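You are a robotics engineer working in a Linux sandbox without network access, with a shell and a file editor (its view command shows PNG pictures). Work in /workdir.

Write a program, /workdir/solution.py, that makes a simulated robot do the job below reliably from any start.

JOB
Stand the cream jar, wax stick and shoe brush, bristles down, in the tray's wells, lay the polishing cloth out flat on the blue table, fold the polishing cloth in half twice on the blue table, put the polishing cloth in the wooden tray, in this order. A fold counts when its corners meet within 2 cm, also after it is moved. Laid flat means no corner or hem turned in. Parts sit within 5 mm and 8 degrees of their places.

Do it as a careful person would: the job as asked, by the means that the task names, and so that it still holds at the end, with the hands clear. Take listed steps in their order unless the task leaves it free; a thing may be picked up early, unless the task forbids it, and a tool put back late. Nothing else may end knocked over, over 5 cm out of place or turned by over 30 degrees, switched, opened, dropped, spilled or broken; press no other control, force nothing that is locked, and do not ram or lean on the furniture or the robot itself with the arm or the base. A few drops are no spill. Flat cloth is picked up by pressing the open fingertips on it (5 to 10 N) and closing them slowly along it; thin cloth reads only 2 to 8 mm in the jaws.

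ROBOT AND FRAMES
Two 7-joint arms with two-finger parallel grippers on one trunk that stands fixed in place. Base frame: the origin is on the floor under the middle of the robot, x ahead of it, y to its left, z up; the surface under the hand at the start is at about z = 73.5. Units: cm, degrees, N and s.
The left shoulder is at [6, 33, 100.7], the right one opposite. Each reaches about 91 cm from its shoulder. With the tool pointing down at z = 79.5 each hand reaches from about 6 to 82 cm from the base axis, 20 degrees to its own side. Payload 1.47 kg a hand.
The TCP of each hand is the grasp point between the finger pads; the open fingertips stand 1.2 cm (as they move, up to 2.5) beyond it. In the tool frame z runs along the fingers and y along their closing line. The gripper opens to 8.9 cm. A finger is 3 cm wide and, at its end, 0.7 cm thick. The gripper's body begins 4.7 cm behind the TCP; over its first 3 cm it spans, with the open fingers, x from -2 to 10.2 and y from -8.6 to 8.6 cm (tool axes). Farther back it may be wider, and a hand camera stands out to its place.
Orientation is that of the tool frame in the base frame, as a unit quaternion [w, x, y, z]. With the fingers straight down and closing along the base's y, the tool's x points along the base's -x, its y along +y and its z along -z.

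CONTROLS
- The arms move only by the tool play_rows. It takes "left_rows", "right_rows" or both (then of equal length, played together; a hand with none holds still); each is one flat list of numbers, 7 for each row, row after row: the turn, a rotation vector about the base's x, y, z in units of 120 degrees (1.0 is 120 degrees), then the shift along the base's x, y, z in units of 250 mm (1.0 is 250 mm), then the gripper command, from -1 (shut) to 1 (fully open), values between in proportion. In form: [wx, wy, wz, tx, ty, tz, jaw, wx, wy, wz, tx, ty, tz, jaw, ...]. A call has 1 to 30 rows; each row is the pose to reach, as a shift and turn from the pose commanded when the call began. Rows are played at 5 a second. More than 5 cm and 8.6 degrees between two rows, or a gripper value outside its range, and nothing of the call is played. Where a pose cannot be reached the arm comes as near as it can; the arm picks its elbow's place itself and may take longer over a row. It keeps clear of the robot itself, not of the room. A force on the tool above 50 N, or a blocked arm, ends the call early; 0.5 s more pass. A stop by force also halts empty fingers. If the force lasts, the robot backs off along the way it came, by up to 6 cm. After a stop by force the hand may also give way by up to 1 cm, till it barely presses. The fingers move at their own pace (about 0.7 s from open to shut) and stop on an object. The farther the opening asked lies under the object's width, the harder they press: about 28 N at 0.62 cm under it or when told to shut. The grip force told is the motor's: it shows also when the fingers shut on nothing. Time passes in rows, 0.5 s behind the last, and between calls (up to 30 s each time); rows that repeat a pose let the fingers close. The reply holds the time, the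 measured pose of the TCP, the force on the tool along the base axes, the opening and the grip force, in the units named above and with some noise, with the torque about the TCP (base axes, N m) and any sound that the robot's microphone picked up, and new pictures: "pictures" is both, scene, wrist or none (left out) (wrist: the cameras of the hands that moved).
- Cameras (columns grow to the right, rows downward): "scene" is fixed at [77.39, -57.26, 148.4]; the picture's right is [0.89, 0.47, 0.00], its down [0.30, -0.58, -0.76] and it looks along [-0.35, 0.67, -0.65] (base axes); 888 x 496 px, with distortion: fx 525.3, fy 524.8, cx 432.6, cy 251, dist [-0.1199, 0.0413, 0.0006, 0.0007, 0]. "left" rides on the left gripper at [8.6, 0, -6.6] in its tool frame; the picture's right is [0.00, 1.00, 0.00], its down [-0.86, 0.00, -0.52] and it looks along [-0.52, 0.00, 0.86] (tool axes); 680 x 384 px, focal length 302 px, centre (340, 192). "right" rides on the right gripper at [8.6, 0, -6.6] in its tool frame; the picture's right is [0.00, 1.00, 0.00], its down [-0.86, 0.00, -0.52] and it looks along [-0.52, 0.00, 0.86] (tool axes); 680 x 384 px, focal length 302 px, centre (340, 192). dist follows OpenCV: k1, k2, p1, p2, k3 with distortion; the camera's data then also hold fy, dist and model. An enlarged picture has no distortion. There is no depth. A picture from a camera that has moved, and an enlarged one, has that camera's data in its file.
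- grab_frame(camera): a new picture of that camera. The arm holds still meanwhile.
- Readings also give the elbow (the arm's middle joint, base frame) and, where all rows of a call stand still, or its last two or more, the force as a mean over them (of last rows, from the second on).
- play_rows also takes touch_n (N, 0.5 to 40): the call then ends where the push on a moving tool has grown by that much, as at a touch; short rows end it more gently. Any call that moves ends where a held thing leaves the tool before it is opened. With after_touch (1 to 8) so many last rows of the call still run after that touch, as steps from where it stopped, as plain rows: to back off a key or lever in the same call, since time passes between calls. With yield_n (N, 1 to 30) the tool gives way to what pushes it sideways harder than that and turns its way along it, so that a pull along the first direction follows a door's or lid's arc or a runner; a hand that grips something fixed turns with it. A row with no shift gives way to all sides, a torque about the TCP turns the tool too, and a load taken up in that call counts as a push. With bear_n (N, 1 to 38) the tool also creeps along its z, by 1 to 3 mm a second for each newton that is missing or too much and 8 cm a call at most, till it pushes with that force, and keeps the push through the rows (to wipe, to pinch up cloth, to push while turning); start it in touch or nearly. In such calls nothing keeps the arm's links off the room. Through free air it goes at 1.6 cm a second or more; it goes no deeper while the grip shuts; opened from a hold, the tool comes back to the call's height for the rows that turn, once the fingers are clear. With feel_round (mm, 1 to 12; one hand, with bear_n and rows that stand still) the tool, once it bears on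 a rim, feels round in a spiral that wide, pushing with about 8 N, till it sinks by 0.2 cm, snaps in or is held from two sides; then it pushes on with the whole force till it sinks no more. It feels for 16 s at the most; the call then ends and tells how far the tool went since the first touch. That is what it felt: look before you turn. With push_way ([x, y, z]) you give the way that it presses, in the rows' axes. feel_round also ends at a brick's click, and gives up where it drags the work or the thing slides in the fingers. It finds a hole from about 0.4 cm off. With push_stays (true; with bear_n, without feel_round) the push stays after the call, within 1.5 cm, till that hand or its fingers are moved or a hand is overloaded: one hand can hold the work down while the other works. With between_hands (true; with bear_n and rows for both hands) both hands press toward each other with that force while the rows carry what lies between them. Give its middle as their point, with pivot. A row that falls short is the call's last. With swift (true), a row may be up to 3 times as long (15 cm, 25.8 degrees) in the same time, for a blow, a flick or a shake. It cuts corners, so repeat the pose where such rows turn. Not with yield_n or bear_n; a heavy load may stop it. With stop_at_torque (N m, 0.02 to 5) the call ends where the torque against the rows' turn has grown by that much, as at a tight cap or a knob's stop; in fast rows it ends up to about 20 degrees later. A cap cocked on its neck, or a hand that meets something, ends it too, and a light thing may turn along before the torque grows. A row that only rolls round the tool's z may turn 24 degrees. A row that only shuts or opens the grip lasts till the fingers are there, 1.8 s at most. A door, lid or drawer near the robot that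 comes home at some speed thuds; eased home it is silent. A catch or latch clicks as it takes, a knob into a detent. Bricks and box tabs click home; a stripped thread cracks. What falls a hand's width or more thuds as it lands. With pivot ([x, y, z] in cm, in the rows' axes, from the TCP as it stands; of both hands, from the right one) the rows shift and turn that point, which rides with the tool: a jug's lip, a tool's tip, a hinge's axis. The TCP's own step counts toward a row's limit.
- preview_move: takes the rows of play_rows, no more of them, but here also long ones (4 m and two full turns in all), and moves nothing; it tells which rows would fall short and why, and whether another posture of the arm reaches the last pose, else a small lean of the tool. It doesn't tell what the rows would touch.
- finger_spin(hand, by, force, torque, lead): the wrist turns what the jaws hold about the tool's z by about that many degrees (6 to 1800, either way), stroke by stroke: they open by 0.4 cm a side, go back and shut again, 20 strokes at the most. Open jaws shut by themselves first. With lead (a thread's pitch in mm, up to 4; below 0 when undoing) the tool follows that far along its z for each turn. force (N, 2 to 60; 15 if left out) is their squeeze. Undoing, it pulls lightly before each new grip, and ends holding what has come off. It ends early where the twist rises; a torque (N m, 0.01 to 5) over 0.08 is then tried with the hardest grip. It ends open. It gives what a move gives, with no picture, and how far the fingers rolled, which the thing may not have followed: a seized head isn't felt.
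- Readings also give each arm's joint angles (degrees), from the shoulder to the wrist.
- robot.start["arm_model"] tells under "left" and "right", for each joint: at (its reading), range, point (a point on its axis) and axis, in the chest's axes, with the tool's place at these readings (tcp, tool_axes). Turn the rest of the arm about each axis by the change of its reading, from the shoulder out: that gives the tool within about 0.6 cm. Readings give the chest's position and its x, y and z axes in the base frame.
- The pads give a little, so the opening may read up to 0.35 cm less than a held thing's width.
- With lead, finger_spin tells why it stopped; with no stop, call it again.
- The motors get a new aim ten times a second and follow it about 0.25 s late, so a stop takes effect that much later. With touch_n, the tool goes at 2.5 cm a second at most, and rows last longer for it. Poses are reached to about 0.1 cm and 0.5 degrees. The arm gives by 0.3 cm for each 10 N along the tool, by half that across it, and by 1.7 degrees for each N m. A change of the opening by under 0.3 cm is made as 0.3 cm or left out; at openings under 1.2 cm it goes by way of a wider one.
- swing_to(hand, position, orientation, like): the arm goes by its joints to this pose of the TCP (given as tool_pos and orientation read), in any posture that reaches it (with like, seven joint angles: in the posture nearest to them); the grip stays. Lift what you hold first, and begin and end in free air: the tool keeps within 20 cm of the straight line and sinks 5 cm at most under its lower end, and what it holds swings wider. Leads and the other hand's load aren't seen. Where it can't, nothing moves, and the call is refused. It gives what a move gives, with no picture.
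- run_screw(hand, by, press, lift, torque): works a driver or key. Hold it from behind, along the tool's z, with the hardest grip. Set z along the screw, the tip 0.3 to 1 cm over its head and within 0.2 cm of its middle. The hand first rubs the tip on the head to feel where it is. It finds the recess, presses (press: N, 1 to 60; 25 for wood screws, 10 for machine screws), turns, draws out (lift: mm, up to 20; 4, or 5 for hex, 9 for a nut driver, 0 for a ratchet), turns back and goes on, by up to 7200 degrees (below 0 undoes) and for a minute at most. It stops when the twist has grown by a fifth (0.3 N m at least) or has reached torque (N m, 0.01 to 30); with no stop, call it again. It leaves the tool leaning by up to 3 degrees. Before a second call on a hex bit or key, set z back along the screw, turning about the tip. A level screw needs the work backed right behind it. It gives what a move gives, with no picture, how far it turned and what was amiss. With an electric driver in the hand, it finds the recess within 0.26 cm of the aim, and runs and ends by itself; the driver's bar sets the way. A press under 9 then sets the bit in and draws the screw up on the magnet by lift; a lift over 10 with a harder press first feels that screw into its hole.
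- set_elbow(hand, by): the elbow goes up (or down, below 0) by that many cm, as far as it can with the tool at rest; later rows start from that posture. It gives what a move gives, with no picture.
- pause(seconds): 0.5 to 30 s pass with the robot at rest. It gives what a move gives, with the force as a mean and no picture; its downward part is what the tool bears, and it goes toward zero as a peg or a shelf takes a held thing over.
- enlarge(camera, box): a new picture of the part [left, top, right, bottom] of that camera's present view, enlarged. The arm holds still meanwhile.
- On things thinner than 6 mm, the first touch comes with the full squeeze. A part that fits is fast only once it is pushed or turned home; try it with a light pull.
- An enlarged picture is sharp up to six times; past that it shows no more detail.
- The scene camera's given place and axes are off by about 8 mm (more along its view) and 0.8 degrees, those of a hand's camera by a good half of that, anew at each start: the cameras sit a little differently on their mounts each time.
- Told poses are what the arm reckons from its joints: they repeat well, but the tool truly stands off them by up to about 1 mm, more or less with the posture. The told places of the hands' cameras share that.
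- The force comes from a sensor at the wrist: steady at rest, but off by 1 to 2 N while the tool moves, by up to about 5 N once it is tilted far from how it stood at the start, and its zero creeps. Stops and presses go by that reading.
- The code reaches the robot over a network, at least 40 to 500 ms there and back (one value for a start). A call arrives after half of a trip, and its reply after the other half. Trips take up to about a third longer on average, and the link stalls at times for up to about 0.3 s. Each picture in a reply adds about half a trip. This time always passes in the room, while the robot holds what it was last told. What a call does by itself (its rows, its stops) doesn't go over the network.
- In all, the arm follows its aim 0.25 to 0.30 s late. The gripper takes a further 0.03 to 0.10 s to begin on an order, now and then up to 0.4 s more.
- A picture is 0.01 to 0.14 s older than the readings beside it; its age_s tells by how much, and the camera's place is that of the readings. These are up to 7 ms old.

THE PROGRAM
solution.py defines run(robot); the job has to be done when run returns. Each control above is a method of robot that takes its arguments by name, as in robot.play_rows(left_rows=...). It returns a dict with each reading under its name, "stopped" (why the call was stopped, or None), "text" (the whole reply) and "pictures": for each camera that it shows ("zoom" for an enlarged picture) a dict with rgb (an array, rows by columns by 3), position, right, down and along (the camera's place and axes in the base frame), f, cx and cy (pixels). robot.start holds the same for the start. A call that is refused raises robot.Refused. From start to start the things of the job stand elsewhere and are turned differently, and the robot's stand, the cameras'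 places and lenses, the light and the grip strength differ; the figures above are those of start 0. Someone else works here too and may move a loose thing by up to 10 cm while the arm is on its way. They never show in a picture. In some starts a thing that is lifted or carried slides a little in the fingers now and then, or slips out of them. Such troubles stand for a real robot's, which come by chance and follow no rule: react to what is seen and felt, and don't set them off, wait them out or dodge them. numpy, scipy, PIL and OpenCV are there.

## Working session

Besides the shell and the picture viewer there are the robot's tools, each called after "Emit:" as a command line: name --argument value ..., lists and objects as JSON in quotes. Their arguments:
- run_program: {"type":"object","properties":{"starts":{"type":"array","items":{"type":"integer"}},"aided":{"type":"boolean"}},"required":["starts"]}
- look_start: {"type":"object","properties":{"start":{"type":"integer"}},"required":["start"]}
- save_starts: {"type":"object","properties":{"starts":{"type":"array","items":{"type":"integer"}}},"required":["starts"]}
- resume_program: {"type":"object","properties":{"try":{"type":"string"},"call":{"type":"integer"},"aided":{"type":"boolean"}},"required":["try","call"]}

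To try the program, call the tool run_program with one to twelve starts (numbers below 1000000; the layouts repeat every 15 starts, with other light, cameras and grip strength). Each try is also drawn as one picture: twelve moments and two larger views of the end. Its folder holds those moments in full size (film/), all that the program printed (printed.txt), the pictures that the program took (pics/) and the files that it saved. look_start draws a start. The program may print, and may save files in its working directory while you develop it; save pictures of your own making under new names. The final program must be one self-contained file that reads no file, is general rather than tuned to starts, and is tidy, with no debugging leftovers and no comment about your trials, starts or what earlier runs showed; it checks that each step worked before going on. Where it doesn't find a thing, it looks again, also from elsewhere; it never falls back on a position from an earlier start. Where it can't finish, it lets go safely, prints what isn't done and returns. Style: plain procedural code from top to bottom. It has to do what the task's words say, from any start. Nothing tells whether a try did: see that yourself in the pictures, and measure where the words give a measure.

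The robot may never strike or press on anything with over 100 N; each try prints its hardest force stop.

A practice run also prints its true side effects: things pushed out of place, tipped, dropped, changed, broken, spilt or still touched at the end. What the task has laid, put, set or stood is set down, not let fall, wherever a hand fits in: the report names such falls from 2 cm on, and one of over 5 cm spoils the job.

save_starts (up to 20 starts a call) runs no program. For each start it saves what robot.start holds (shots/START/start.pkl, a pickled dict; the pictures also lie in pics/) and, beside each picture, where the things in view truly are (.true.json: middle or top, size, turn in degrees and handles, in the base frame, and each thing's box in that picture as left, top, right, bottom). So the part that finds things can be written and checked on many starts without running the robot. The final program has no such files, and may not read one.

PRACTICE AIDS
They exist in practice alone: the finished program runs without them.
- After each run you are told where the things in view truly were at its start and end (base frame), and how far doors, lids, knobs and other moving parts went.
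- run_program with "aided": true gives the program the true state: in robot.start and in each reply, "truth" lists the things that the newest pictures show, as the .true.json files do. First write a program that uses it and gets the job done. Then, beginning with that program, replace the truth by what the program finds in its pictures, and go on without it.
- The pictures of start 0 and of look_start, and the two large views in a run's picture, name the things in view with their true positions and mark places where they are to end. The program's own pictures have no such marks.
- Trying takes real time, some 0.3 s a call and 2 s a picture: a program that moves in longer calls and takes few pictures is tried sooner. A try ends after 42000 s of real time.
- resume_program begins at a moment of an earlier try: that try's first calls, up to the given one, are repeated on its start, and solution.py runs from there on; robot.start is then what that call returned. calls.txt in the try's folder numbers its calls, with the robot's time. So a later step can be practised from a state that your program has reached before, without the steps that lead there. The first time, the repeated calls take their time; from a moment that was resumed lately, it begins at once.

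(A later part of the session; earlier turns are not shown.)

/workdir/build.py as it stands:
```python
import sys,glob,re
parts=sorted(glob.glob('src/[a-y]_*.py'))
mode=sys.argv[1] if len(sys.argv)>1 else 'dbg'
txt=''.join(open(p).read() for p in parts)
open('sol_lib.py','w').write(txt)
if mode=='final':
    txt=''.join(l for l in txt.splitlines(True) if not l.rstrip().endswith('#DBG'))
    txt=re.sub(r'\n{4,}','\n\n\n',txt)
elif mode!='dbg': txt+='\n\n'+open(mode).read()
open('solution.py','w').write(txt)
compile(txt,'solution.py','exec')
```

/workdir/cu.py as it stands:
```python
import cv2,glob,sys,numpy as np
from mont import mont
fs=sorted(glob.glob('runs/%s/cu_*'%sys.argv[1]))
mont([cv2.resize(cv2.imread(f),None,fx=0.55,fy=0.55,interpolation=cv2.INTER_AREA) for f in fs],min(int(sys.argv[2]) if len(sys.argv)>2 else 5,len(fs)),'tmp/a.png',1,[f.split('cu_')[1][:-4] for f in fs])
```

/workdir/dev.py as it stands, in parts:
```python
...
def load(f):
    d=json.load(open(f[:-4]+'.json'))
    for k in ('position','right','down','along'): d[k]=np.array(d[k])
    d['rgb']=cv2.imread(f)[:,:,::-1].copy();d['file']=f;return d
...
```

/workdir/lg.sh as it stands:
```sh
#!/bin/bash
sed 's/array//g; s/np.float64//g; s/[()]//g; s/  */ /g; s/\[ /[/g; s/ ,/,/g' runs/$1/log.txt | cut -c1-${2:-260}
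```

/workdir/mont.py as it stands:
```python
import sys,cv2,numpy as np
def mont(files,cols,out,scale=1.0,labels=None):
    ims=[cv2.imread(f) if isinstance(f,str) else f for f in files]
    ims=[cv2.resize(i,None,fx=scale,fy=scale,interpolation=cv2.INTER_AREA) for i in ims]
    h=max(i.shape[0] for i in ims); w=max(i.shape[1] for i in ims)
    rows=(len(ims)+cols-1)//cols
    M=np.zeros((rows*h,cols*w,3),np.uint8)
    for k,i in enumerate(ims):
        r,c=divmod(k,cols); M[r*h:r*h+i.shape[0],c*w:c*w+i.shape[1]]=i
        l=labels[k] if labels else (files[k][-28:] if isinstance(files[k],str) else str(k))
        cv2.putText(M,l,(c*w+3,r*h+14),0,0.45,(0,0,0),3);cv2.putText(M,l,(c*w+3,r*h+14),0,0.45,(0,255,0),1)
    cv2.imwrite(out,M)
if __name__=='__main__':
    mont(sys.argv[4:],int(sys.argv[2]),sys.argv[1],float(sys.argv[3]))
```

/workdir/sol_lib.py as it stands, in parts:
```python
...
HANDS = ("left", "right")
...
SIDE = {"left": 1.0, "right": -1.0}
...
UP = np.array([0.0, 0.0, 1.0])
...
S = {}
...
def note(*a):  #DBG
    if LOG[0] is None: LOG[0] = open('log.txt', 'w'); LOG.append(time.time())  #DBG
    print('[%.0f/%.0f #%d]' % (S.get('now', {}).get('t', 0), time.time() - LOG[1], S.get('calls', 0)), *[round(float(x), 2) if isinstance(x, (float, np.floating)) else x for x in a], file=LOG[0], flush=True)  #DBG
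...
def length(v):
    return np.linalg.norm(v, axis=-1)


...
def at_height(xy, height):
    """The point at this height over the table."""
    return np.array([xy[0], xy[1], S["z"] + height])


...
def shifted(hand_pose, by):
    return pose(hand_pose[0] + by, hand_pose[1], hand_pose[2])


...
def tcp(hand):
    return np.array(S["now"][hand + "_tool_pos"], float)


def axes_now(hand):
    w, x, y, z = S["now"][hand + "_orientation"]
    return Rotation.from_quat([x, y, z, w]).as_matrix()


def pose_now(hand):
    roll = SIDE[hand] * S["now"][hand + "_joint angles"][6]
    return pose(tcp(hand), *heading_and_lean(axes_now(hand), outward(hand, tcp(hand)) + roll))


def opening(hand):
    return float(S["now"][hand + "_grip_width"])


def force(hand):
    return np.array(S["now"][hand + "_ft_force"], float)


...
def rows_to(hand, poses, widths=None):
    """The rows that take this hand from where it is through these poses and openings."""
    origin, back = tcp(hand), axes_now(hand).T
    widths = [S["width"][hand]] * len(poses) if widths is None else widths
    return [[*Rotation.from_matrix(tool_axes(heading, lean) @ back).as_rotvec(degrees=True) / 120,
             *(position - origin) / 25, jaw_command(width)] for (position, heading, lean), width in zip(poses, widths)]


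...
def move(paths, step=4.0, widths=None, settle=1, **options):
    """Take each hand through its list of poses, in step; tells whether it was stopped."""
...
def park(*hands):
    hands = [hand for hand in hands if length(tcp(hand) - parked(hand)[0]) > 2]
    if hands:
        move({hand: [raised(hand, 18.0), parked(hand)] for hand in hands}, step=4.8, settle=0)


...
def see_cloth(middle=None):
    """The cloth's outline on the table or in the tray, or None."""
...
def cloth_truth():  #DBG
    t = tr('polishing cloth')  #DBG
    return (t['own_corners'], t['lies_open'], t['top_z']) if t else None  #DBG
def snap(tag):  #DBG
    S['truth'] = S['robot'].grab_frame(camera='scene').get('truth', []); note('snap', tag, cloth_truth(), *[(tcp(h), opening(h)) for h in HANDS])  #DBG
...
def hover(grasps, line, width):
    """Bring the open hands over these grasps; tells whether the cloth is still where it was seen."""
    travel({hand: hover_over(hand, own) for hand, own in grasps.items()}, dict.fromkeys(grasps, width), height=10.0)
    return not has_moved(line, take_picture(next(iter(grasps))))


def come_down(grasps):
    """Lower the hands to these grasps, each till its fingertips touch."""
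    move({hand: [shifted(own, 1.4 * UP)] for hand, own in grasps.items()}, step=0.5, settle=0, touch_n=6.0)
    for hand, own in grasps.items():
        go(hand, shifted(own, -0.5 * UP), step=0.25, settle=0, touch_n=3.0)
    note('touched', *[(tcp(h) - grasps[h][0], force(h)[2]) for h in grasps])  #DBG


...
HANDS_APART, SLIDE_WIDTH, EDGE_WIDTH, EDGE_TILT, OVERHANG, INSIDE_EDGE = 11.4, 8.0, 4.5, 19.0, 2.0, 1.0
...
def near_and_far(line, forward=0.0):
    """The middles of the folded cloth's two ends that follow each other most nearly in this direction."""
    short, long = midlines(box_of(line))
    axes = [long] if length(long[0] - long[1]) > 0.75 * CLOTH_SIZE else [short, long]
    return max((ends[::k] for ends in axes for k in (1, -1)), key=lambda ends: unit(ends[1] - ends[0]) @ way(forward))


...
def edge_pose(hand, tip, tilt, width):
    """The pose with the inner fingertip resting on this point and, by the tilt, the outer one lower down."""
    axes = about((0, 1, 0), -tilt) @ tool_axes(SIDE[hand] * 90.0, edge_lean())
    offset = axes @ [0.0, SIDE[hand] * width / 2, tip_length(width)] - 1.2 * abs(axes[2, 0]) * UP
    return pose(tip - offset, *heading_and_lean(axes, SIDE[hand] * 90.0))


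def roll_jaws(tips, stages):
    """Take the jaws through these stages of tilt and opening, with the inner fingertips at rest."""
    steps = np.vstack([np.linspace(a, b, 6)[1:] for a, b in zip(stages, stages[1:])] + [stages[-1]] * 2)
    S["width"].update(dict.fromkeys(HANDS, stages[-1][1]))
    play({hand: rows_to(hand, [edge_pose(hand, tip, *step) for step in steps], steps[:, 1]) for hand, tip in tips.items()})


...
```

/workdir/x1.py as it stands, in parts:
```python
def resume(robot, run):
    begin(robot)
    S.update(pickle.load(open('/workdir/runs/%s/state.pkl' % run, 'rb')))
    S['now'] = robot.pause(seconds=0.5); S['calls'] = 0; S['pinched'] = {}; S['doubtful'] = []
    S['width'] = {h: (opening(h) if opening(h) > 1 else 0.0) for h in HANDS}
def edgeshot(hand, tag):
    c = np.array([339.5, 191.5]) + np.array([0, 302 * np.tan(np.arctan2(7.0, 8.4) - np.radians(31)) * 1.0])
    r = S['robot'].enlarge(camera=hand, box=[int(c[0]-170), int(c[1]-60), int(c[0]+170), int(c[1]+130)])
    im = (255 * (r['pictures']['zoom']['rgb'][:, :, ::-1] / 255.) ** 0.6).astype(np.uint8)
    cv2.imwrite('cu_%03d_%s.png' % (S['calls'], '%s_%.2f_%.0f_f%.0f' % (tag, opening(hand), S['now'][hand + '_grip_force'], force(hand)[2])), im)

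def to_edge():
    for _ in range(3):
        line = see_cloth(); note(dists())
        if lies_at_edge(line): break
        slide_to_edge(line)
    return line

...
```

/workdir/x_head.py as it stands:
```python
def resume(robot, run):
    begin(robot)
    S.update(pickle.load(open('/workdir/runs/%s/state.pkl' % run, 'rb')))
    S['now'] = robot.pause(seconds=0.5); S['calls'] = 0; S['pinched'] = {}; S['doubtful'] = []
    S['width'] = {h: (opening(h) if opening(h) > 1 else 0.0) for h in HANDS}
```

Emit:
resume_program --try "062_start18" --call 204 --aided true

```text
start 18: the program ran to its end; ended at 571 s after 60 calls; force stops 0; side effects: none; picture: runs/063_start18/film.png
truly, at the start (base frame, cm): shoe brush middle [75.7, -3.3, 75.2], turned -40.0 degrees; cream jar middle [71.9, -20.2, 75.5], turned 167.0 degrees; wax stick middle [52.4, -11.0, 76.4], turned 103.0 degrees; polishing cloth middle [67.2, -18.1, 75.4], its own corners [[65.7, -7.0, 73.6], [68.6, -16.3, 73.6], [76.6, -29.5, 74.0], [58.5, -17.2, 73.7]], 29% lying open; blue table top [59.0, -9.5, 73.5], turned 0.0 degrees; wooden tray top [48.5, 10.0, 74.1], turned -90.0 degrees; ninth strap end middle [58.6, -48.8, 82.3], turned to 125.0 degrees (shut 0.0, open 125.0); first strap end middle [62.2, -48.3, 82.2], turned to 125.0 degrees (shut 0.0, open 125.0); second strap end middle [64.5, -48.3, 82.2], turned to 125.0 degrees (shut 0.0, open 125.0); eighth strap end middle [58.6, -55.2, 82.3], turned to 125.0 degrees (shut 0.0, open 125.0); third strap end middle [67.0, -48.7, 82.2], turned to 125.0 degrees (shut 0.0, open 125.0); seventh strap end middle [62.9, -55.6, 82.2], turned to 125.0 degrees (shut 0.0, open 125.0); moulded upper middle [61.2, -52.1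, 78.1], turned 0.0 degrees; sixth strap end middle [65.4, -55.2, 82.2], turned to 125.0 degrees (shut 0.0, open 125.0); fourth strap end middle [68.9, -51.2, 82.2], turned to 125.0 degrees (shut 0.0, open 125.0); fifth strap end middle [67.5, -53.8, 82.2], turned to 125.0 degrees (shut 0.0, open 125.0)
truly, at the end (base frame, cm): shoe brush middle [61.7, 14.7, 75.8], turned -90.0 degrees; cream jar middle [61.8, 7.1, 76.1], turned -119.0 degrees; wax stick middle [61.8, 2.1, 77.0], turned 14.0 degrees; polishing cloth middle [42.9, -11.7, 73.0], its own corners [[57.2, -18.5, 73.6], [33.2, -18.3, 68.0], [31.8, -17.6, 67.4], [55.7, -19.6, 74.1]], 43% lying open; blue table top [59.0, -9.5, 73.5], turned 0.0 degrees; wooden tray top [48.5, 10.0, 74.1], turned -90.0 degrees; ninth strap end middle [58.6, -48.8, 82.3], turned to 125.0 degrees (shut 0.0, open 125.0); first strap end middle [62.2, -48.3, 82.2], turned to 125.0 degrees (shut 0.0, open 125.0); second strap end middle [64.5, -48.3, 82.2], turned to 125.0 degrees (shut 0.0, open 125.0); eighth strap end middle [58.6, -55.2, 82.3], turned to 125.0 degrees (shut 0.0, open 125.0); third strap end middle [67.0, -48.7, 82.2], turned to 125.0 degrees (shut 0.0, open 125.0); seventh strap end middle [62.9, -55.6, 82.2], turned to 125.0 degrees (shut 0.0, open 125.0); moulded upper middle [61.2, -52.1, 78.1], turned 0.0 degrees; fourth strap end middle [68.9, -51.2, 82.2], turned to 125.0 degrees (shut 0.0, open 125.0); wooden tray middle [52.0, 10.0, 74.8], turned -90.0 degrees; sixth strap end middle [65.4, -55.2, 82.2], turned to 125.0 degrees (shut 0.0, open 125.0)
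truly, parts that move: ninth strap end turns from 0 (shut) to 125 (open) degrees: 125 at the start, 125 to 125 on the way, 125 at the end; first strap end turns from 0 (shut) to 125 (open) degrees: 125 at the start, 125 to 125 on the way, 125 at the end; second strap end turns from 0 (shut) to 125 (open) degrees: 125 at the start, 125 to 125 on the way, 125 at the end; eighth strap end turns from 0 (shut) to 125 (open) degrees: 125 at the start, 125 to 125 on the way, 125 at the end; third strap end turns from 0 (shut) to 125 (open) degrees: 125 at the start, 125 to 125 on the way, 125 at the end; seventh strap end turns from 0 (shut) to 125 (open) degrees: 125 at the start, 125 to 125 on the way, 125 at the end; sixth strap end turns from 0 (shut) to 125 (open) degrees: 125 at the start, 125 to 125 on the way, 125 at the end; fourth strap end turns from 0 (shut) to 125 (open) degrees: 125 at the start, 125 to 125 on the way, 125 at the end
```

```bash
cd /workdir; ./lg.sh 063_start18 250 | grep -E "INHAND|arms|closed|!!|at edge" ; python3 cu.py 063_start18 4; python3 -c "
import pickle,glob
s=pickle.load(open(glob.glob('shots/*/start.pkl')[0],'rb'))
print(s['arm_model']['right']['range'])"
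```

```text
[466/0 #3] at edge? [31.83 -11. ] [61.94 -10.82] 0.34 34.08 -20.77
[476/8 #6] arms [78.5, 23.3, -26.5, 141.3, -25.6, -1.8, 169.6], [0.03, 0.07, 0.08] [-55.6, -33.3, 113.6, 159.1, 56.0, 11.1, 98.2], [0.02, -0.05, 0.01]
[478/21 #7] INHAND 0 7.68 7.68 [-3.59 -1.52 1.04] [-4.09 -1.42 0.94]
[481/34 #8] INHAND 1 7.07 7.07 [-3.86 -1.34 1.2 ] [-3.96 -1.44 1.3 ]
[485/52 #9] INHAND 2 5.47 5.44 [-2.6 -1.12 1.64] [-2.9 -1.42 1.84]
[488/65 #10] INHAND 3 2.82 2.85 [-0.79 -0.88 2.05] [-1.49 -1.58 2.05]
[491/87 #11] INHAND 4 0.64 0.9 [0.17 -0.72 1.96] [-0.53 -1.42 2.46]
[491/87 #11] closed 0.64, [0.1, 0., 0.7] 0.9, [-0.1, -0.1, 0.6]
[494/107 #12] INHAND a0 0.64 0.9 [0.17 -0.74 2.02] [-0.53 -1.34 2.52]
[507/156 #18] at edge? [32.3 -11.18] [59.72 -10.64] 1.12 34.07 -20.77
[517/165 #21] arms [81.1, 23.9, -27.5, 141.6, -18.1, -2.4, 163.9], [-0.03, -0.01, 0.02] [-52.2, -39.1, 112.2, 157.9, 66.0, 15.7, 91.4], [-0.03, -0.09, -0.02]
[523/198 #22] closed 0.61, [0.7, 0.1, 2.4] 0.58, [0.3, 0.5, 3.2]
[526/220 #23] INHAND a1 0.61 0.38 [-0.72 -1.16 -1.92] [-1.32 -1.06 -1.42]
[539/268 #29] at edge? [32.6 -11.19] [57.81 -10.53] 1.51 34.09 -20.77
[548/277 #32] arms [81.7, 24.0, -27.5, 141.9, -13.7, -2.6, 160.2], [0.02, -0.02, 0.03] [-55.3, -34.2, 113.6, 159.0, 57.5, 11.4, 97.3], [0.07, -0.03, -0.01]
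[554/306 #33] closed 0.35, [0.2, 0.1, 0. ] 0.29, [0., -0.4, 3.5]
[557/325 #34] INHAND a2 0.35 0.29 [-2.6 -1.5 -1.71]
[[-175.0, 175.0], [-116.0, 118.0], [-175.0, 175.0], [-3.0, 181.0], [-175.0, 175.0], [-95.0, 178.0], [-175.0, 175.0]]
```

View /workdir/tmp/a.png

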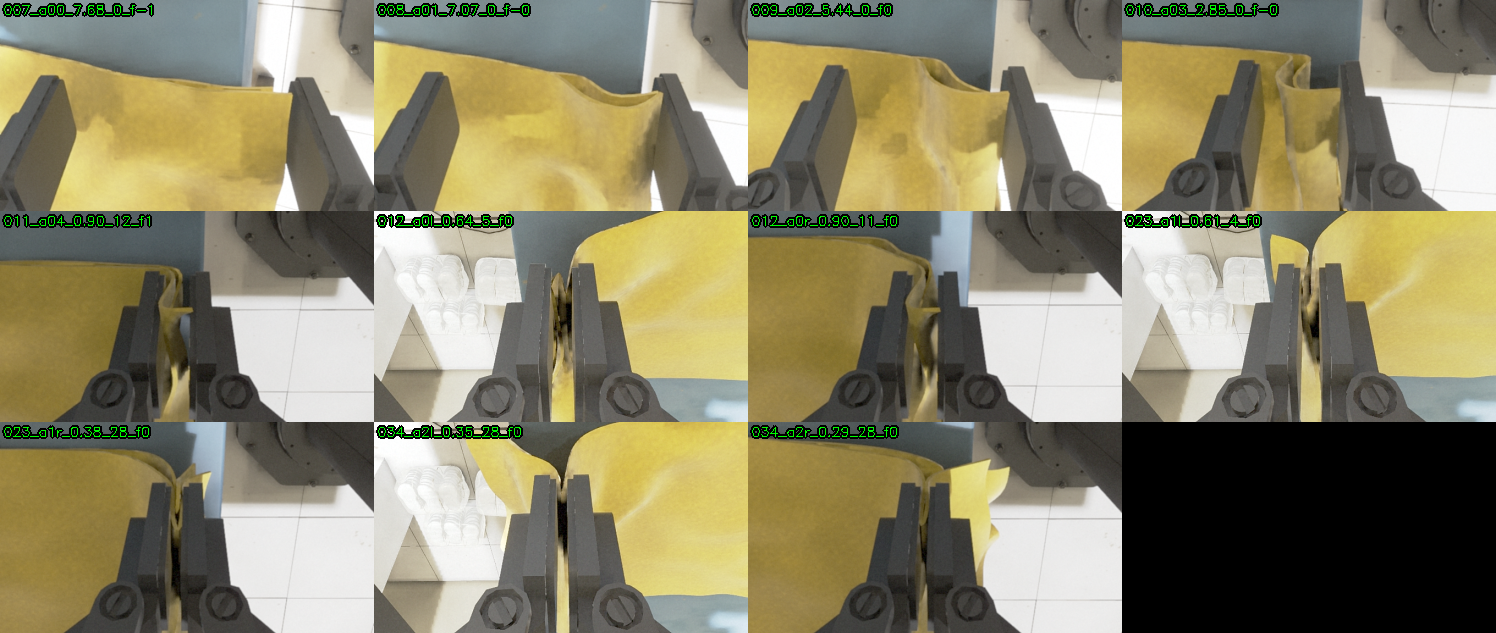

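```bash
cd /workdir && cat > land.py <<'E'
import sys,re,glob,numpy as np
np.set_printoptions(precision=1,suppress=True,linewidth=220,sign=' ')
def rot(a): a=np.radians(a); return np.array([[np.cos(a),-np.sin(a),0],[np.sin(a),np.cos(a),0],[0,0,1]])
for run in sorted(glob.glob('runs/%s_start*'%sys.argv[1]),key=lambda r:int(r.split('start')[1])):
    far=None
    for l in open(run+'/log.txt'):
        l=re.sub(r'array|np.float64|[()]','',l); b=l.split('] ',1)[1].strip() if '] ' in l else ''
        if b.startswith('LOOK [['):
            c=np.array(eval(b[5:b.index(']]')+2]))
            if far is not None:
                o=np.argsort(before[:,0]); lying=sorted(o[2:],key=lambda i:c[i,2]); car=sorted(o[:2],key=lambda i:-hang[i,2])
                m=c[lying[0]]
                print(run.split('start')[1],'far',round(far-m[0],1),'moved',(m-hang[lying[0]])[:2],'| lying2',c[lying[1]]-m,'deep',c[car[0]]-m,'short',c[car[1]]-m,'shift',round(hang[car[0],2]-hang[car[1],2],1),'tip',(T[1]-m)[:2]); far=None
            before=c
        if b.startswith('snap carried [['): T=np.array([[float(x) for x in t.split(',')] for t in re.findall(r'\[([^\[\]]+)\]',b[b.index(']]')+2:])])
        if b.startswith('far end'): far=float(b.split()[2]); hang=np.array(eval(b[b.index('[['):b.index(']]')+2]))
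E
python3 land.py 062; for r in 15 17 20; do ./lg.sh 062_start$r | grep arms | head -1; done
```

```text
15 far 2.0 moved [ 0.  -0.1] | lying2 [ 1.6 -1.8  0. ] deep [ 1.8 -1.6  0. ] short [ 1.6 -1.5  0.6] shift 0.1 tip [ 0.8 -0. ]
16 far 0.5 moved [ 0.  0.] | lying2 [-0.1 -0.4  0.4] deep [ 0.6 -0.6  0.6] short [-0.8 -0.4  0.8] shift 1.4 tip [-1.1  1.4]
17 far -0.0 moved [ 0.  0.] | lying2 [-0.1 -0.3  0.3] deep [ 0.  -0.2  0.4] short [-0.8 -0.4  0.6] shift 0.2 tip [-1.8  1.2]
19 far 0.7 moved [ 0.2 -0.2] | lying2 [ 0.7  0.7  0. ] deep [ 0.8 -0.1  0.8] short [-0.8  0.2  0.9] shift 1.6 tip [-0.8  1.8]
20 far 1.1 moved [-0.2 -0.1] | lying2 [ 0.7 -0.2  0.1] deep [ 0.9 -0.1  0.3] short [ 0.2  0.3  0.9] shift 0.8 tip [-0.6  1.4]
21 far 0.9 moved [ 0.1  0. ] | lying2 [ 0.2  0.   0.2] deep [ 0.5  0.2  0.5] short [-0.5  0.7  0.8] shift 1.7 tip [-1.2  1.8]
22 far -0.5 moved [-0.1  0. ] | lying2 [-0.2 -0.4  0.1] deep [-0.5 -0.5  0.6] short [-14.1  12.    1.2] shift 12.4 tip [-1.8  1.1]
23 far 0.3 moved [ 0.  0.] | lying2 [-0.2  0.4  0.5] deep [ 0.3  0.5  0.7] short [-0.2  0.4  0.8] shift 0.4 tip [-0.8  1.9]
24 far 0.0 moved [ 0.  -0.1] | lying2 [-0.8 -0.6  0.3] deep [ 0.  -0.7  0.5] short [-1.8  0.   1.6] shift 1.4 tip [-1.9  1. ]
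25 far 0.1 moved [ 0.3  0.1] | lying2 [ 0.3 -1.   0.1] deep [ 0.4 -0.5  0.3] short [-0.1 -0.2  0.6] shift 0.4 tip [-1.3  0.5]
29 far 0.4 moved [ 0.1 -0.1] | lying2 [ 0.7  0.4  0. ] deep [ 0.1  0.4  0.9] short [-9.9 11.8  0.8] shift 9.3 tip [-0.5  1.9]
[406/1086 #170] arms [117.6, 23.4, -55.8, 152.0, 15.9, 6.6, 139.8], [3.2, 18.31, 126.4] [-58.6, -18.3, 115.7, 162.1, 14.0, -0.5, 135.9], [4.11, -20.79, 127.8]
[391/1102 #187] arms [115.4, 22.2, -55.1, 152.2, 9.8, 6.1, 144.2], [3.91, 18.6, 126.68] [-61.4, -16.8, 112.5, 161.9, -9.9, -0.4, 153.6], [5.3, -21.51, 128.18]
[318/825 #143] arms [117.3, 23.3, -55.6, 151.9, 16.3, 6.5, 139.1], [3.31, 18.31, 126.4] [-58.3, -18.6, 116.8, 161.6, 21.3, 0.3, 130.1], [3.91, -20.71, 127.69]
```

```bash
cd /workdir && cat > xl6.py <<'E'
def inhand(tag):
    snap(tag); c = np.array(cloth_truth()[0])
    note('INHAND', tag, opening('left'), opening('right'), *[c[i] - tcp(h) - 2.45 * axes_now(h)[:, 2] for i in range(4) for h in HANDS if length(c[i] - tcp(h)) < 6])

def trial(line, stages, shots=False, tag='', inside=1.0):
    near, _ = near_and_far(line); T = stages[0][0]
    tips = {hand: at_height((S["edge"] + inside, near[1] + SIDE[hand] * HANDS_APART / 2), 0.0) for hand in HANDS}
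    W = inside + 3.5
    hover({hand: edge_pose(hand, tips[hand] - 2.0 * UP, 0.0, W) for hand in HANDS}, line, W)
    grasps = {hand: edge_pose(hand, tips[hand], T, W) for hand in HANDS}
    come_down(grasps)
    tips = {hand: at_height(tips[hand], tcp(hand)[2] - grasps[hand][0][2]) for hand in HANDS}
    g = tips["left"][0] - near[0] - 0.6
    st = [(T, W)] + [(t, g + w if w < 0 else w) for t, w in stages] + [(0.0, 0.0)]
    if shots:
        for i in range(len(st) - 1):
            roll_jaws(tips, st[i:i + 2]); edgeshot('right', tag + str(i)); inhand(str(i))
    else:
        roll_jaws(tips, st)
    note('closed', *[(opening(h), force(h)) for h in HANDS])
    move({hand: [shifted(pose_now(hand), [0.5, 0, 2.0])] for hand in HANDS}, step=0.5, settle=2)
    inhand(tag); edgeshot('right', tag + 'r'); edgeshot('left', tag + 'l')
    move({h: [edge_pose(h, tips[h] + [0.0, 0, 0.3], 0.0, 0.0)] for h in HANDS}, step=0.5)
    roll_jaws({h: t + [0, 0, 0.3] for h, t in tips.items()}, [(0.0, 0.0), (0.0, W)])
    move({h: [edge_pose(h, tips[h] + o, 0.0, W) for o in ([-3.0, 0, 0.5], [-1.0, 0, 8.0])] for h in HANDS}, step=0.7, settle=0)
E
cat x_head.py xl3.py xl6.py - > x1.py <<'E'
A = [(19.0, -0.01), (10.0, -0.45), (-17.0, -0.75), (0.0, 0.9)]
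def run(robot):
    resume(robot, '062_start18')
    for k in range(3):
        line = to_edge()
        trial(line, A, k == 0, 'a%d' % k)
    see_cloth()
E
python3 build.py x1.py
```

```text
(no output)
```

Emit:
resume_program --try "062_start18" --call 204 --aided true

```text
start 18: the program ran to its end; ended at 625 s after 77 calls; force stops 0; side effects: none; picture: runs/064_start18/film.png
truly, at the start (base frame, cm): shoe brush middle [75.7, -3.3, 75.2], turned -40.0 degrees; cream jar middle [71.9, -20.2, 75.5], turned 167.0 degrees; wax stick middle [52.4, -11.0, 76.4], turned 103.0 degrees; polishing cloth middle [67.2, -18.1, 75.4], its own corners [[65.7, -7.0, 73.6], [68.6, -16.3, 73.6], [76.6, -29.5, 74.0], [58.5, -17.2, 73.7]], 29% lying open; blue table top [59.0, -9.5, 73.5], turned 0.0 degrees; wooden tray top [48.5, 10.0, 74.1], turned -90.0 degrees; ninth strap end middle [58.6, -48.8, 82.3], turned to 125.0 degrees (shut 0.0, open 125.0); first strap end middle [62.2, -48.3, 82.2], turned to 125.0 degrees (shut 0.0, open 125.0); second strap end middle [64.5, -48.3, 82.2], turned to 125.0 degrees (shut 0.0, open 125.0); eighth strap end middle [58.6, -55.2, 82.3], turned to 125.0 degrees (shut 0.0, open 125.0); third strap end middle [67.0, -48.7, 82.2], turned to 125.0 degrees (shut 0.0, open 125.0); seventh strap end middle [62.9, -55.6, 82.2], turned to 125.0 degrees (shut 0.0, open 125.0); moulded upper middle [61.2, -52.1, 78.1], turned 0.0 degrees; sixth strap end middle [65.4, -55.2, 82.2], turned to 125.0 degrees (shut 0.0, open 125.0); fourth strap end middle [68.9, -51.2, 82.2], turned to 125.0 degrees (shut 0.0, open 125.0); fifth strap end middle [67.5, -53.8, 82.2], turned to 125.0 degrees (shut 0.0, open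 125.0)
truly, at the end (base frame, cm): shoe brush middle [61.7, 14.7, 75.8], turned -90.0 degrees; cream jar middle [61.8, 7.1, 76.1], turned -119.0 degrees; wax stick middle [61.8, 2.1, 77.0], turned 14.0 degrees; polishing cloth middle [45.8, -11.1, 73.6], its own corners [[60.4, -17.7, 73.6], [32.3, -17.4, 71.3], [32.9, -18.2, 73.3], [60.2, -18.1, 74.1]], 48% lying open; blue table top [59.0, -9.5, 73.5], turned 0.0 degrees; wooden tray top [48.5, 10.0, 74.1], turned -90.0 degrees; ninth strap end middle [58.6, -48.8, 82.3], turned to 125.0 degrees (shut 0.0, open 125.0); first strap end middle [62.2, -48.3, 82.2], turned to 125.0 degrees (shut 0.0, open 125.0); second strap end middle [64.5, -48.3, 82.2], turned to 125.0 degrees (shut 0.0, open 125.0); eighth strap end middle [58.6, -55.2, 82.3], turned to 125.0 degrees (shut 0.0, open 125.0); third strap end middle [67.0, -48.7, 82.2], turned to 125.0 degrees (shut 0.0, open 125.0); seventh strap end middle [62.9, -55.6, 82.2], turned to 125.0 degrees (shut 0.0, open 125.0); moulded upper middle [61.2, -52.1, 78.1], turned 0.0 degrees; fourth strap end middle [68.9, -51.2, 82.2], turned to 125.0 degrees (shut 0.0, open 125.0); wooden tray middle [52.0, 10.0, 74.8], turned -90.0 degrees; sixth strap end middle [65.4, -55.2, 82.2], turned to 125.0 degrees (shut 0.0, open 125.0)
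truly, parts that move: ninth strap end turns from 0 (shut) to 125 (open) degrees: 125 at the start, 125 to 125 on the way, 125 at the end; first strap end turns from 0 (shut) to 125 (open) degrees: 125 at the start, 125 to 125 on the way, 125 at the end; second strap end turns from 0 (shut) to 125 (open) degrees: 125 at the start, 125 to 125 on the way, 125 at the end; eighth strap end turns from 0 (shut) to 125 (open) degrees: 125 at the start, 125 to 125 on the way, 125 at the end; third strap end turns from 0 (shut) to 125 (open) degrees: 125 at the start, 125 to 125 on the way, 125 at the end; seventh strap end turns from 0 (shut) to 125 (open) degrees: 125 at the start, 125 to 125 on the way, 125 at the end; sixth strap end turns from 0 (shut) to 125 (open) degrees: 125 at the start, 125 to 125 on the way, 125 at the end; fourth strap end turns from 0 (shut) to 125 (open) degrees: 125 at the start, 125 to 125 on the way, 125 at the end
```

```bash
cd /workdir; ./lg.sh 064_start18 250 | grep -E "INHAND|arms|closed|!!|at edge|LOOK" ; python3 cu.py 064_start18 4
```

```text
[466/0 #3] LOOK [[61.6, -18.0, 73.6], [33.0, -18.4, 73.4], [32.5, -18.3, 73.3], [61.5, -18.3, 74.1]], 0.5, 74.5
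[466/0 #3] at edge? [31.84 -10.99] [61.95 -10.77] 0.42 34.09 -20.77
[483/34 #9] INHAND 0 2.62 2.62 [-0.9 -1.64 -0.14] [-1.3 -1.64 -0.04]
[486/51 #10] INHAND 1 2.18 2.18 [-1.01 -1.58 -0.03] [-1.01 -1.58 0.27]
[490/72 #11] INHAND 2 1.82 1.95 [-0.8 -1.59 0.5 ] [-0.7 -1.69 0.7 ]
[493/93 #12] INHAND 3 1.25 1.22 [0.16 -1.32 0.41] [-0.54 -1.62 0.61]
[496/112 #13] INHAND 4 1.15 1.02 [0.12 -1.28 0.84] [-0.48 -1.68 0.64]
[496/112 #13] closed 1.15, [-3.9, 2.2, 14. ] 1.02, [-2.9, -0.5, 11.6]
[499/125 #14] INHAND a0 1.15 1.02 [0.07 -1.02 0.56] [-0.43 -1.62 0.66]
[513/157 #20] LOOK [[61.6, -17.8, 73.6], [32.6, -18.0, 73.4], [32.1, -18.2, 73.3], [61.4, -18.2, 74.1]], 0.49, 74.5
[513/157 #20] at edge? [32.8 -10.95] [61.69 -10.95] 0.0 34.05 -20.77
[539/203 #30] LOOK [[60.7, -18.0, 73.6], [32.2, -18.2, 73.0], [31.8, -18.4, 72.8], [60.5, -18.3, 74.1]], 0.49, 74.5
[539/203 #30] at edge? [32.24 -10.8 ] [60.91 -11.03] -0.47 34.01 -20.77
[566/300 #36] closed 0.38, [-12.5, 3.8, 10.4] 0.29, [-2.4, -1.7, 3.9]
[568/317 #37] INHAND a1 0.35 0.29 [-3.25 -0.5 -2.4 ] [-0.15 -1.9 0.1 ]
[582/352 #43] LOOK [[60.8, -17.8, 73.6], [32.2, -17.6, 72.2], [32.2, -18.0, 72.3], [60.6, -18.2, 74.1]], 0.48, 75.1
[582/352 #43] at edge? [31.78 -11.2 ] [60.78 -10.83] 0.73 34.02 -20.77
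[608/454 #49] closed 0.19, [-1.5, 0.1, 3.7] 0.29, [-1.1, -0.6, 3.2]
[611/470 #50] INHAND a2 0.19 0.29 [-0.08 -1.38 -0.28]
[624/513 #56] LOOK [[60.4, -17.7, 73.6], [32.3, -17.4, 71.3], [32.9, -18.2, 73.3], [60.2, -18.1, 74.1]], 0.48, 74.5
```

View /workdir/tmp/a.png

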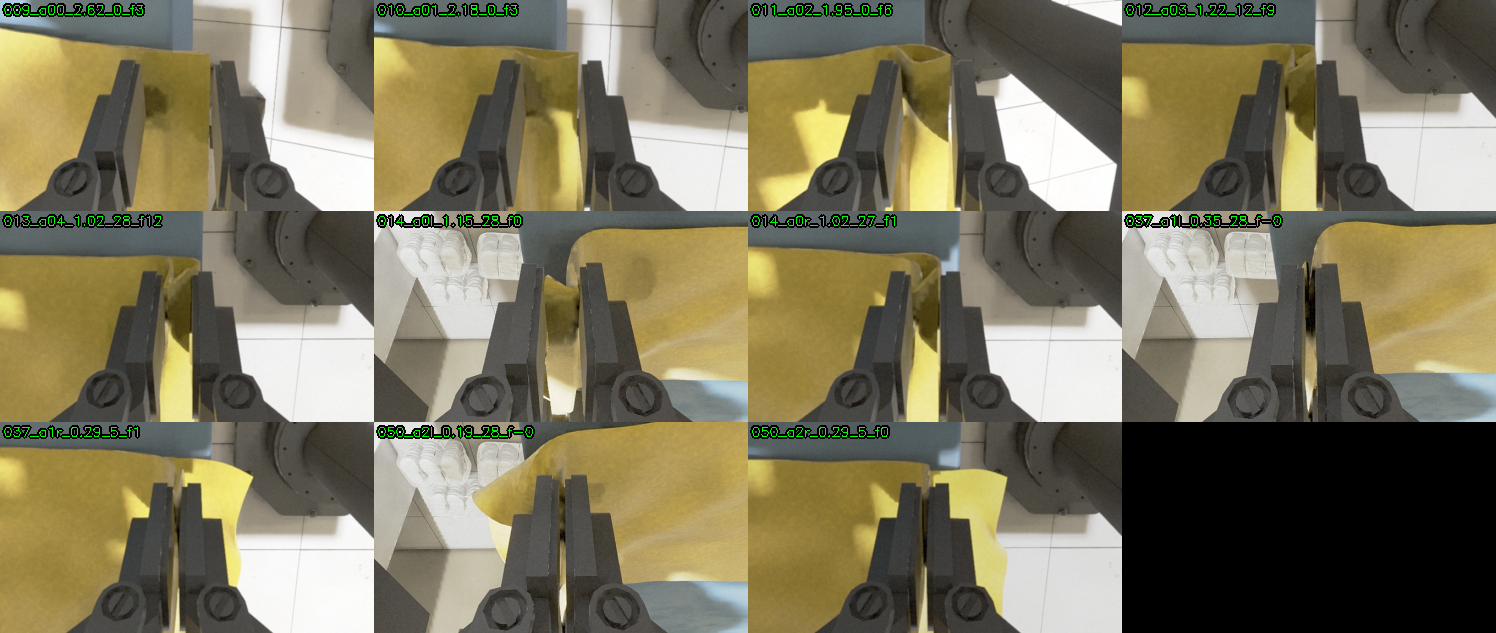

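```bash
cd /workdir && sed -n 1,200p old/src037/f_fold.py | grep -v DBG | cut -c1-170 | head -110; for r in 026 027 028 029 030 031 032 033 034 035 036 037; do echo $r $(./lg.sh ${r}_start5 400 | grep -E "lifted|DIST" | sed -E "s/.*lifted/ G/; s/.*DIST', / D/; s/'left', //; s/'right', //" | tr -d '\n' | cut -c1-420); done
```

```text
# ---------------------------------------------------------------- folding and stowing
# The cloth is folded by pinching both ends of the crease, lifting till the halves hang together and laying them
# down with the crease leading.  Stations: how far the fingertips are short of the goal, how high, and their tilt.

FOLD_STATIONS = [(19.0, 17.0, 0.0), (17.0, 13.0, 8.0), (11.0, 8.0, 20.0), (3.0, 2.5, 32.0), (0.0, 1.2, 32.0)]
TRAY_STATIONS = [(14.0, 21.0, 0.0), (14.0, 15.0, 0.0), (13.0, 12.5, 6.0), (8.0, 8.0, 18.0), (2.5, 3.6, 30.0),
                 (0.0, 2.2, 30.0)]
HANDS_APART = 11.4




def box_of(line):
    """The corners of the least rectangle round an outline, anticlockwise."""
    corners = cv2.boxPoints(cv2.minAreaRect(line.astype(np.float32))).astype(float)
    return corners if area(corners) > 0 else corners[::-1]


def crease_paths(stations, goal, forward, across, gap, headings):
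    """The hands' paths when they lay a crease at the goal, the left hand lying across from the right one."""
    return {hand: [tip_pose(hand, goal - back * way(forward) + SIDE[hand] * gap / 2 * way(across), height,
                            headings[hand], -tilt * way(forward)) for back, height, tilt in stations]
            for hand in HANDS}


def plan_crease(creases, stations, goal, forward, across, headings, width, roll=0.0):
    """Grasps at the ends of the first of these creases that the arms can lay at the goal, and their paths."""
    def turn_of(ends):
        return nearest_turn(across - angle_of(ends[0] - ends[1]), 0.0)

    for ends in sorted([*creases, *[ends[::-1] for ends in creases if not roll]], key=lambda ends: abs(turn_of(ends))):
        turn, middle = turn_of(ends), np.mean(ends, 0)
        gap = max(length(ends[0] - ends[1]) - 4.0, HANDS_APART)
        grasps, paths = {}, crease_paths(stations, goal, forward, across, gap, headings)
        for hand in HANDS:
            spot = middle + SIDE[hand] * gap / 2 * way(across - turn)
            position, heading, _ = pinch_pose(spot, headings[hand] - turn, width=width)
            grasps[hand] = pose(position, heading, -roll * way(forward - turn))
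            paths[hand][:0] = [tip_pose(hand, spot - share * way(forward - turn), height, heading)
                               for share, height in ((0.3 * roll, 7.0), (1.5 * roll, stations[0][1]))]
        if reachable({hand: [*approach(hand, hover_over(hand, own), 10.0), own, *paths[hand]]
                      for hand, own in grasps.items()}):
            return grasps, paths
    return None, None


def draw_off(forward, rise):
    """Open the tilted fingers and draw them out from under the crease."""
    set_jaws(dict.fromkeys(HANDS, 2.5), wait=1)
    move({hand: [shifted(pose_now(hand), np.append(ahead * way(forward), up))
                 for ahead, up in ((3.5, rise), (4.5, 7.0))] for hand in HANDS}, step=1.0, settle=0)


def fold(line, creases, goal, forward, across, headings, width, push, least):
    """Fold the cloth along one of these creases; tells whether it was lifted."""
    grasps, paths = plan_crease(creases, FOLD_STATIONS, goal, forward, across, headings, width)
    if grasps is None or not hover(grasps, line, width):
        return False
    pinch(grasps, dict.fromkeys(HANDS, 0.0), width, push)
    if min(map(opening, HANDS)) < least:
        release(HANDS)
        return False
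    move({hand: own[:3] for hand, own in paths.items()}, step=2.0, settle=2)
    move({hand: own[3:] for hand, own in paths.items()}, step=1.5)
    draw_off(forward, 1.0)
    return True


def midlines(corners):
    middles = (corners + np.roll(corners, -1, 0)) / 2
    return sorted([middles[[0, 2]], middles[[1, 3]]], key=lambda ends: length(ends[0] - ends[1]))


def first_fold(line):
    return fold(line, midlines(flat_corners(line)), np.array([S["table"][0][0] + 21.0, lane() + 6.0]), 65.0, 155.0,
                dict.fromkeys(HANDS, -25.0), PINCH_WIDTH, 0.45, ONE_LAYER)


def second_fold(line):
    return fold(line, midlines(box_of(line))[:1], np.array([S["table"][0][0] + 13.0, lane()]), 180.0, 90.0,
                {"left": 90.0, "right": -90.0}, 6.5, 0.65, TWO_LAYERS)


def stow(line, bite=3.0, width=4.5, roll=4.0, push=0.35):
    """Scoop the folded cloth up by its near crease and lay it in the tray's bay; tells whether it was lifted."""
    corners = box_of(line)
    edges = [corners[[i, (i + 1) % 4]] for i in range(4)]
    crease = min(edges, key=lambda ends: ends[:, 0].sum())
    crease = crease + (bite - width / 2) * unit(corners.mean(0) - crease.mean(0))
    turn = S["tray"][2]
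    goal = on_tray(BAY_MIDDLE + [-5.5, 0.0])[:2]
    grasps, paths = plan_crease([crease], TRAY_STATIONS, goal, turn + 180.0, turn + 90.0,
                                {hand: turn + SIDE[hand] * 90.0 for hand in HANDS}, width, roll)
    if grasps is None or not hover(grasps, line, width):
        return False
    pinch(grasps, {hand: -SIDE[hand] for hand in HANDS}, width, push)
    if min(map(opening, HANDS)) < TWO_LAYERS:
        release(HANDS)
        return False
    move({hand: own[:3] for hand, own in paths.items()}, step=2.0, settle=2)
    move({hand: own[3:] for hand, own in paths.items()}, step=1.5)
    draw_off(turn + 180.0, 3.0)
    return True
026 [639/838 #84] x 393.32 box [16.72 29.22] DIST [24.8, 0.5, 20.4, 5.2, 25.2, 20.1]
027 [408/3 #3] fold1 435.93 box [30.6 14.8] DIST [29.5, 0.7, 29.5, 1.4, 30.2, 28.8] G 0.41, 27.8 0.43, 7.8[454/145 #17] fold2 232.03 box [16.9 15. ] DIST [3.4, 0.6, 0.8, 3.4, 4.0, 0.6] G 0.41, 28.2 0.48, 4.7[494/283 #37] stowed 140.03 box [14. 14.3] DIST [4.0, 0.6, 0.8, 3.8, 4.3, 0.4]
028 [544/360 #44] x 411.09 box [30.08 15.84] DIST [26.8, 0.5, 25.0, 2.4, 27.0, 24.8]
029
030
031 [408/0 #3] fold1 436.09 box [30.6 14.8] DIST [29.5, 0.7, 29.5, 1.4, 30.2, 28.8] G 0.2, 27.9 0.08, 0.0[448/73 #19] fold2 221.98 box [15.83 15.04] DIST [19.0, 0.6, 16.1, 4.3, 19.5, 15.6]
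032 [408/0 #3] fold1 436.11 box [30.6 14.8] DIST [29.5, 0.7, 29.5, 1.4, 30.2, 28.8] G 0.0, 23.2 0.24, 5.0[454/79 #25] fold2 315.69 box [15.97 27.48] DIST [24.6, 0.6, 2.7, 22.9, 25.0, 2.3]
033
034
035 G 0.41, 27.8 0.52, 6.2
036 G 0.41, 27.7 0.43, 28.0
037
```

```bash
cd /workdir && cat x_head.py - > x1.py <<'E'
LEAN=[0.0]
def edge_lean(): return np.array([0.0, LEAN[0]])
def probe(y, hands, tilts=range(10, 56, 3)):
    rows = {h + "_rows": np.ravel(rows_to(h, [edge_pose(h, at_height((35.0, y + SIDE[h] * 5.7), 7.0), 0.0, 4.5)] + [edge_pose(h, at_height((35.0, y + SIDE[h] * 5.7), 0.2), t, 4.0) for t in tilts])).tolist() for h in hands}
    text = S['robot'].preview_move(**rows)['text']
    note('PROBE', y, LEAN[0], hands, *[(m[0], 10 + 3 * (int(m[1]) - 2), m[2][:110]) for m in re.findall(r'(\w+) hand would fall short.*?\(row (\d+): ([^\n]*)', text)])
def run(robot):
    resume(robot, '062_start18')
    for y in (2.0, 0.0, -3.0, -9.0): probe(y, HANDS)
    for l in (10.0, 20.0):
        LEAN[0] = l; probe(-9.0, HANDS)
    LEAN[0] = 0.0
    park('right')
    for y in (-5.0, -10.0, -15.0, -20.0, -26.0, -32.0): probe(y, ['left'])
    park('left')
    for y in (0.0, -20.0, -27.0): probe(y, ['right'])
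E
python3 build.py x1.py
```

```text
(no output)
```

Emit:
resume_program --try "062_start18" --call 204 --aided true

```text
start 18: the program ran to its end; ended at 476 s after 18 calls; force stops 0; side effects: none; picture: runs/065_start18/film.png
truly, at the start (base frame, cm): shoe brush middle [75.7, -3.3, 75.2], turned -40.0 degrees; cream jar middle [71.9, -20.2, 75.5], turned 167.0 degrees; wax stick middle [52.4, -11.0, 76.4], turned 103.0 degrees; polishing cloth middle [67.2, -18.1, 75.4], its own corners [[65.7, -7.0, 73.6], [68.6, -16.3, 73.6], [76.6, -29.5, 74.0], [58.5, -17.2, 73.7]], 29% lying open; blue table top [59.0, -9.5, 73.5], turned 0.0 degrees; wooden tray top [48.5, 10.0, 74.1], turned -90.0 degrees; ninth strap end middle [58.6, -48.8, 82.3], turned to 125.0 degrees (shut 0.0, open 125.0); first strap end middle [62.2, -48.3, 82.2], turned to 125.0 degrees (shut 0.0, open 125.0); second strap end middle [64.5, -48.3, 82.2], turned to 125.0 degrees (shut 0.0, open 125.0); eighth strap end middle [58.6, -55.2, 82.3], turned to 125.0 degrees (shut 0.0, open 125.0); third strap end middle [67.0, -48.7, 82.2], turned to 125.0 degrees (shut 0.0, open 125.0); seventh strap end middle [62.9, -55.6, 82.2], turned to 125.0 degrees (shut 0.0, open 125.0); moulded upper middle [61.2, -52.1, 78.1], turned 0.0 degrees; sixth strap end middle [65.4, -55.2, 82.2], turned to 125.0 degrees (shut 0.0, open 125.0); fourth strap end middle [68.9, -51.2, 82.2], turned to 125.0 degrees (shut 0.0, open 125.0); fifth strap end middle [67.5, -53.8, 82.2], turned to 125.0 degrees (shut 0.0, open 125.0)
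truly, at the end (base frame, cm): shoe brush middle [61.7, 14.7, 75.8], turned -90.0 degrees; cream jar middle [61.8, 7.1, 76.1], turned -119.0 degrees; wax stick middle [61.8, 2.1, 77.0], turned 14.0 degrees; polishing cloth middle [47.2, -11.1, 73.7], its own corners [[61.6, -18.0, 73.6], [33.0, -18.4, 73.4], [32.5, -18.3, 73.3], [61.5, -18.3, 74.1]], 50% lying open; blue table top [59.0, -9.5, 73.5], turned 0.0 degrees; wooden tray top [48.5, 10.0, 74.1], turned -90.0 degrees; medium punch middle [37.6, 34.0, 76.5], turned -90.0 degrees; medium punch middle [33.2, 34.0, 76.5], turned -90.0 degrees; large punch middle [42.0, 34.0, 76.5], turned -90.0 degrees; small punch middle [35.4, 30.0, 76.5], turned -90.0 degrees; small punch middle [39.8, 30.0, 76.5], turned -90.0 degrees; medium punch middle [46.4, 34.0, 76.5], turned -90.0 degrees; top plate middle [37.2, 49.5, 75.8], turned -90.0 degrees; small punch middle [44.2, 30.0, 76.5], turned -90.0 degrees; guide plate middle [29.0, 49.5, 75.3], turned -90.0 degrees; small punch middle [50.8, 34.0, 76.5], turned -90.0 degrees
truly, parts that move: ninth strap end turns from 0 (shut) to 125 (open) degrees: 125 at the start, 125 to 125 on the way, 125 at the end; first strap end turns from 0 (shut) to 125 (open) degrees: 125 at the start, 125 to 125 on the way, 125 at the end; second strap end turns from 0 (shut) to 125 (open) degrees: 125 at the start, 125 to 125 on the way, 125 at the end; eighth strap end turns from 0 (shut) to 125 (open) degrees: 125 at the start, 125 to 125 on the way, 125 at the end; third strap end turns from 0 (shut) to 125 (open) degrees: 125 at the start, 125 to 125 on the way, 125 at the end; seventh strap end turns from 0 (shut) to 125 (open) degrees: 125 at the start, 125 to 125 on the way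, 125 at the end; sixth strap end turns from 0 (shut) to 125 (open) degrees: 125 at the start, 125 to 125 on the way, 125 at the end; fourth strap end turns from 0 (shut) to 125 (open) degrees: 125 at the start, 125 to 125 on the way, 125 at the end
```

```bash
cd /workdir; ./lg.sh 065_start18 330 | grep -E "PROBE"
```

```text
[465/0 #0] PROBE 2.0 0.0 'left', 'right' 'right', 49, "the arm would meet the robot's body; short by 0.2 cm and 3.0 degrees; another posture of the arm reaches the l"
[465/1 #0] PROBE 0.0 0.0 'left', 'right' 'left', 52, "the arm would meet the robot's body; short by 0.3 cm and 5.0 degrees; another posture of the arm reaches the l" 'right', 49, "the arm would meet the robot's body; short by 0.2 cm and 3.0 degrees; another posture of the arm reaches the l"
[465/3 #0] PROBE -3.0 0.0 'left', 'right' 'left', 49, "the arm would meet the robot's body; short by 0.2 cm and 4.0 degrees; another posture of the arm reaches the l"
[465/4 #0] PROBE -9.0 0.0 'left', 'right' 'left', 46, "the arm would meet the robot's body; short by 0.2 cm and 3.0 degrees; another posture of the arm reaches the l" 'right', 16, "the arm would meet the robot's body; short by 0.3 cm and 6.0 degrees; another posture of the arm reaches the l"
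[465/5 #0] PROBE -9.0 10.0 'left', 'right' 'left', 46, "the arm would meet the robot's body; short by 0.3 cm and 6.0 degrees; another posture of the arm reaches the l" 'right', 46, 'the arm would meet the other arm; short by 0.2 cm and 3.0 degrees; another posture of the arm reaches the last'
[465/7 #0] PROBE -9.0 20.0 'left', 'right' 'left', 43, "the arm would meet the robot's body; short by 0.2 cm and 3.0 degrees; another posture of the arm reaches the l" 'right', 46, 'joint 1, 6 at its end 1 is at the shoulder; short by 0.2 cm and 3.0 degrees; no clear posture reaches the la'
[469/9 #1] PROBE -5.0 0.0 ['left'] 'left', 49, "the arm would meet the robot's body; short by 0.3 cm and 4.0 degrees; another posture of the arm reaches the l"
[469/10 #1] PROBE -10.0 0.0 ['left'] 'left', 46, "the arm would meet the robot's body; short by 0.2 cm and 4.0 degrees; another posture of the arm reaches the l"
[469/10 #1] PROBE -15.0 0.0 ['left'] 'left', 46, "the arm would meet the robot's body; short by 0.3 cm and 4.0 degrees; another posture of the arm reaches the l"
[469/11 #1] PROBE -20.0 0.0 ['left'] 'left', 46, "the arm would meet the robot's body; short by 0.2 cm and 4.0 degrees; another posture of the arm reaches the l"
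[469/12 #1] PROBE -26.0 0.0 ['left'] 'left', 46, "the arm would meet the robot's body; short by 0.2 cm and 3.0 degrees; another posture of the arm reaches the l"
[469/12 #1] PROBE -32.0 0.0 ['left'] 'left', 34, 'the arm would meet the other arm; short by 0.3 cm and 5.0 degrees; no clear posture reaches the last pose from'
[475/16 #2] PROBE 0.0 0.0 ['right'] 'right', 49, "the arm would meet the robot's body; short by 0.2 cm and 3.0 degrees; another posture of the arm reaches the l"
[475/16 #2] PROBE -20.0 0.0 ['right'] 'right', 37, 'joint 4, 7 at its end 1 is at the shoulder; short by 0.2 cm and 4.0 degrees; no clear posture reaches the la'
[475/17 #2] PROBE -27.0 0.0 ['right'] 'right', 40, "the arm would meet the robot's body; short by 0.3 cm and 5.0 degrees; no clear posture reaches the last pose f"
```

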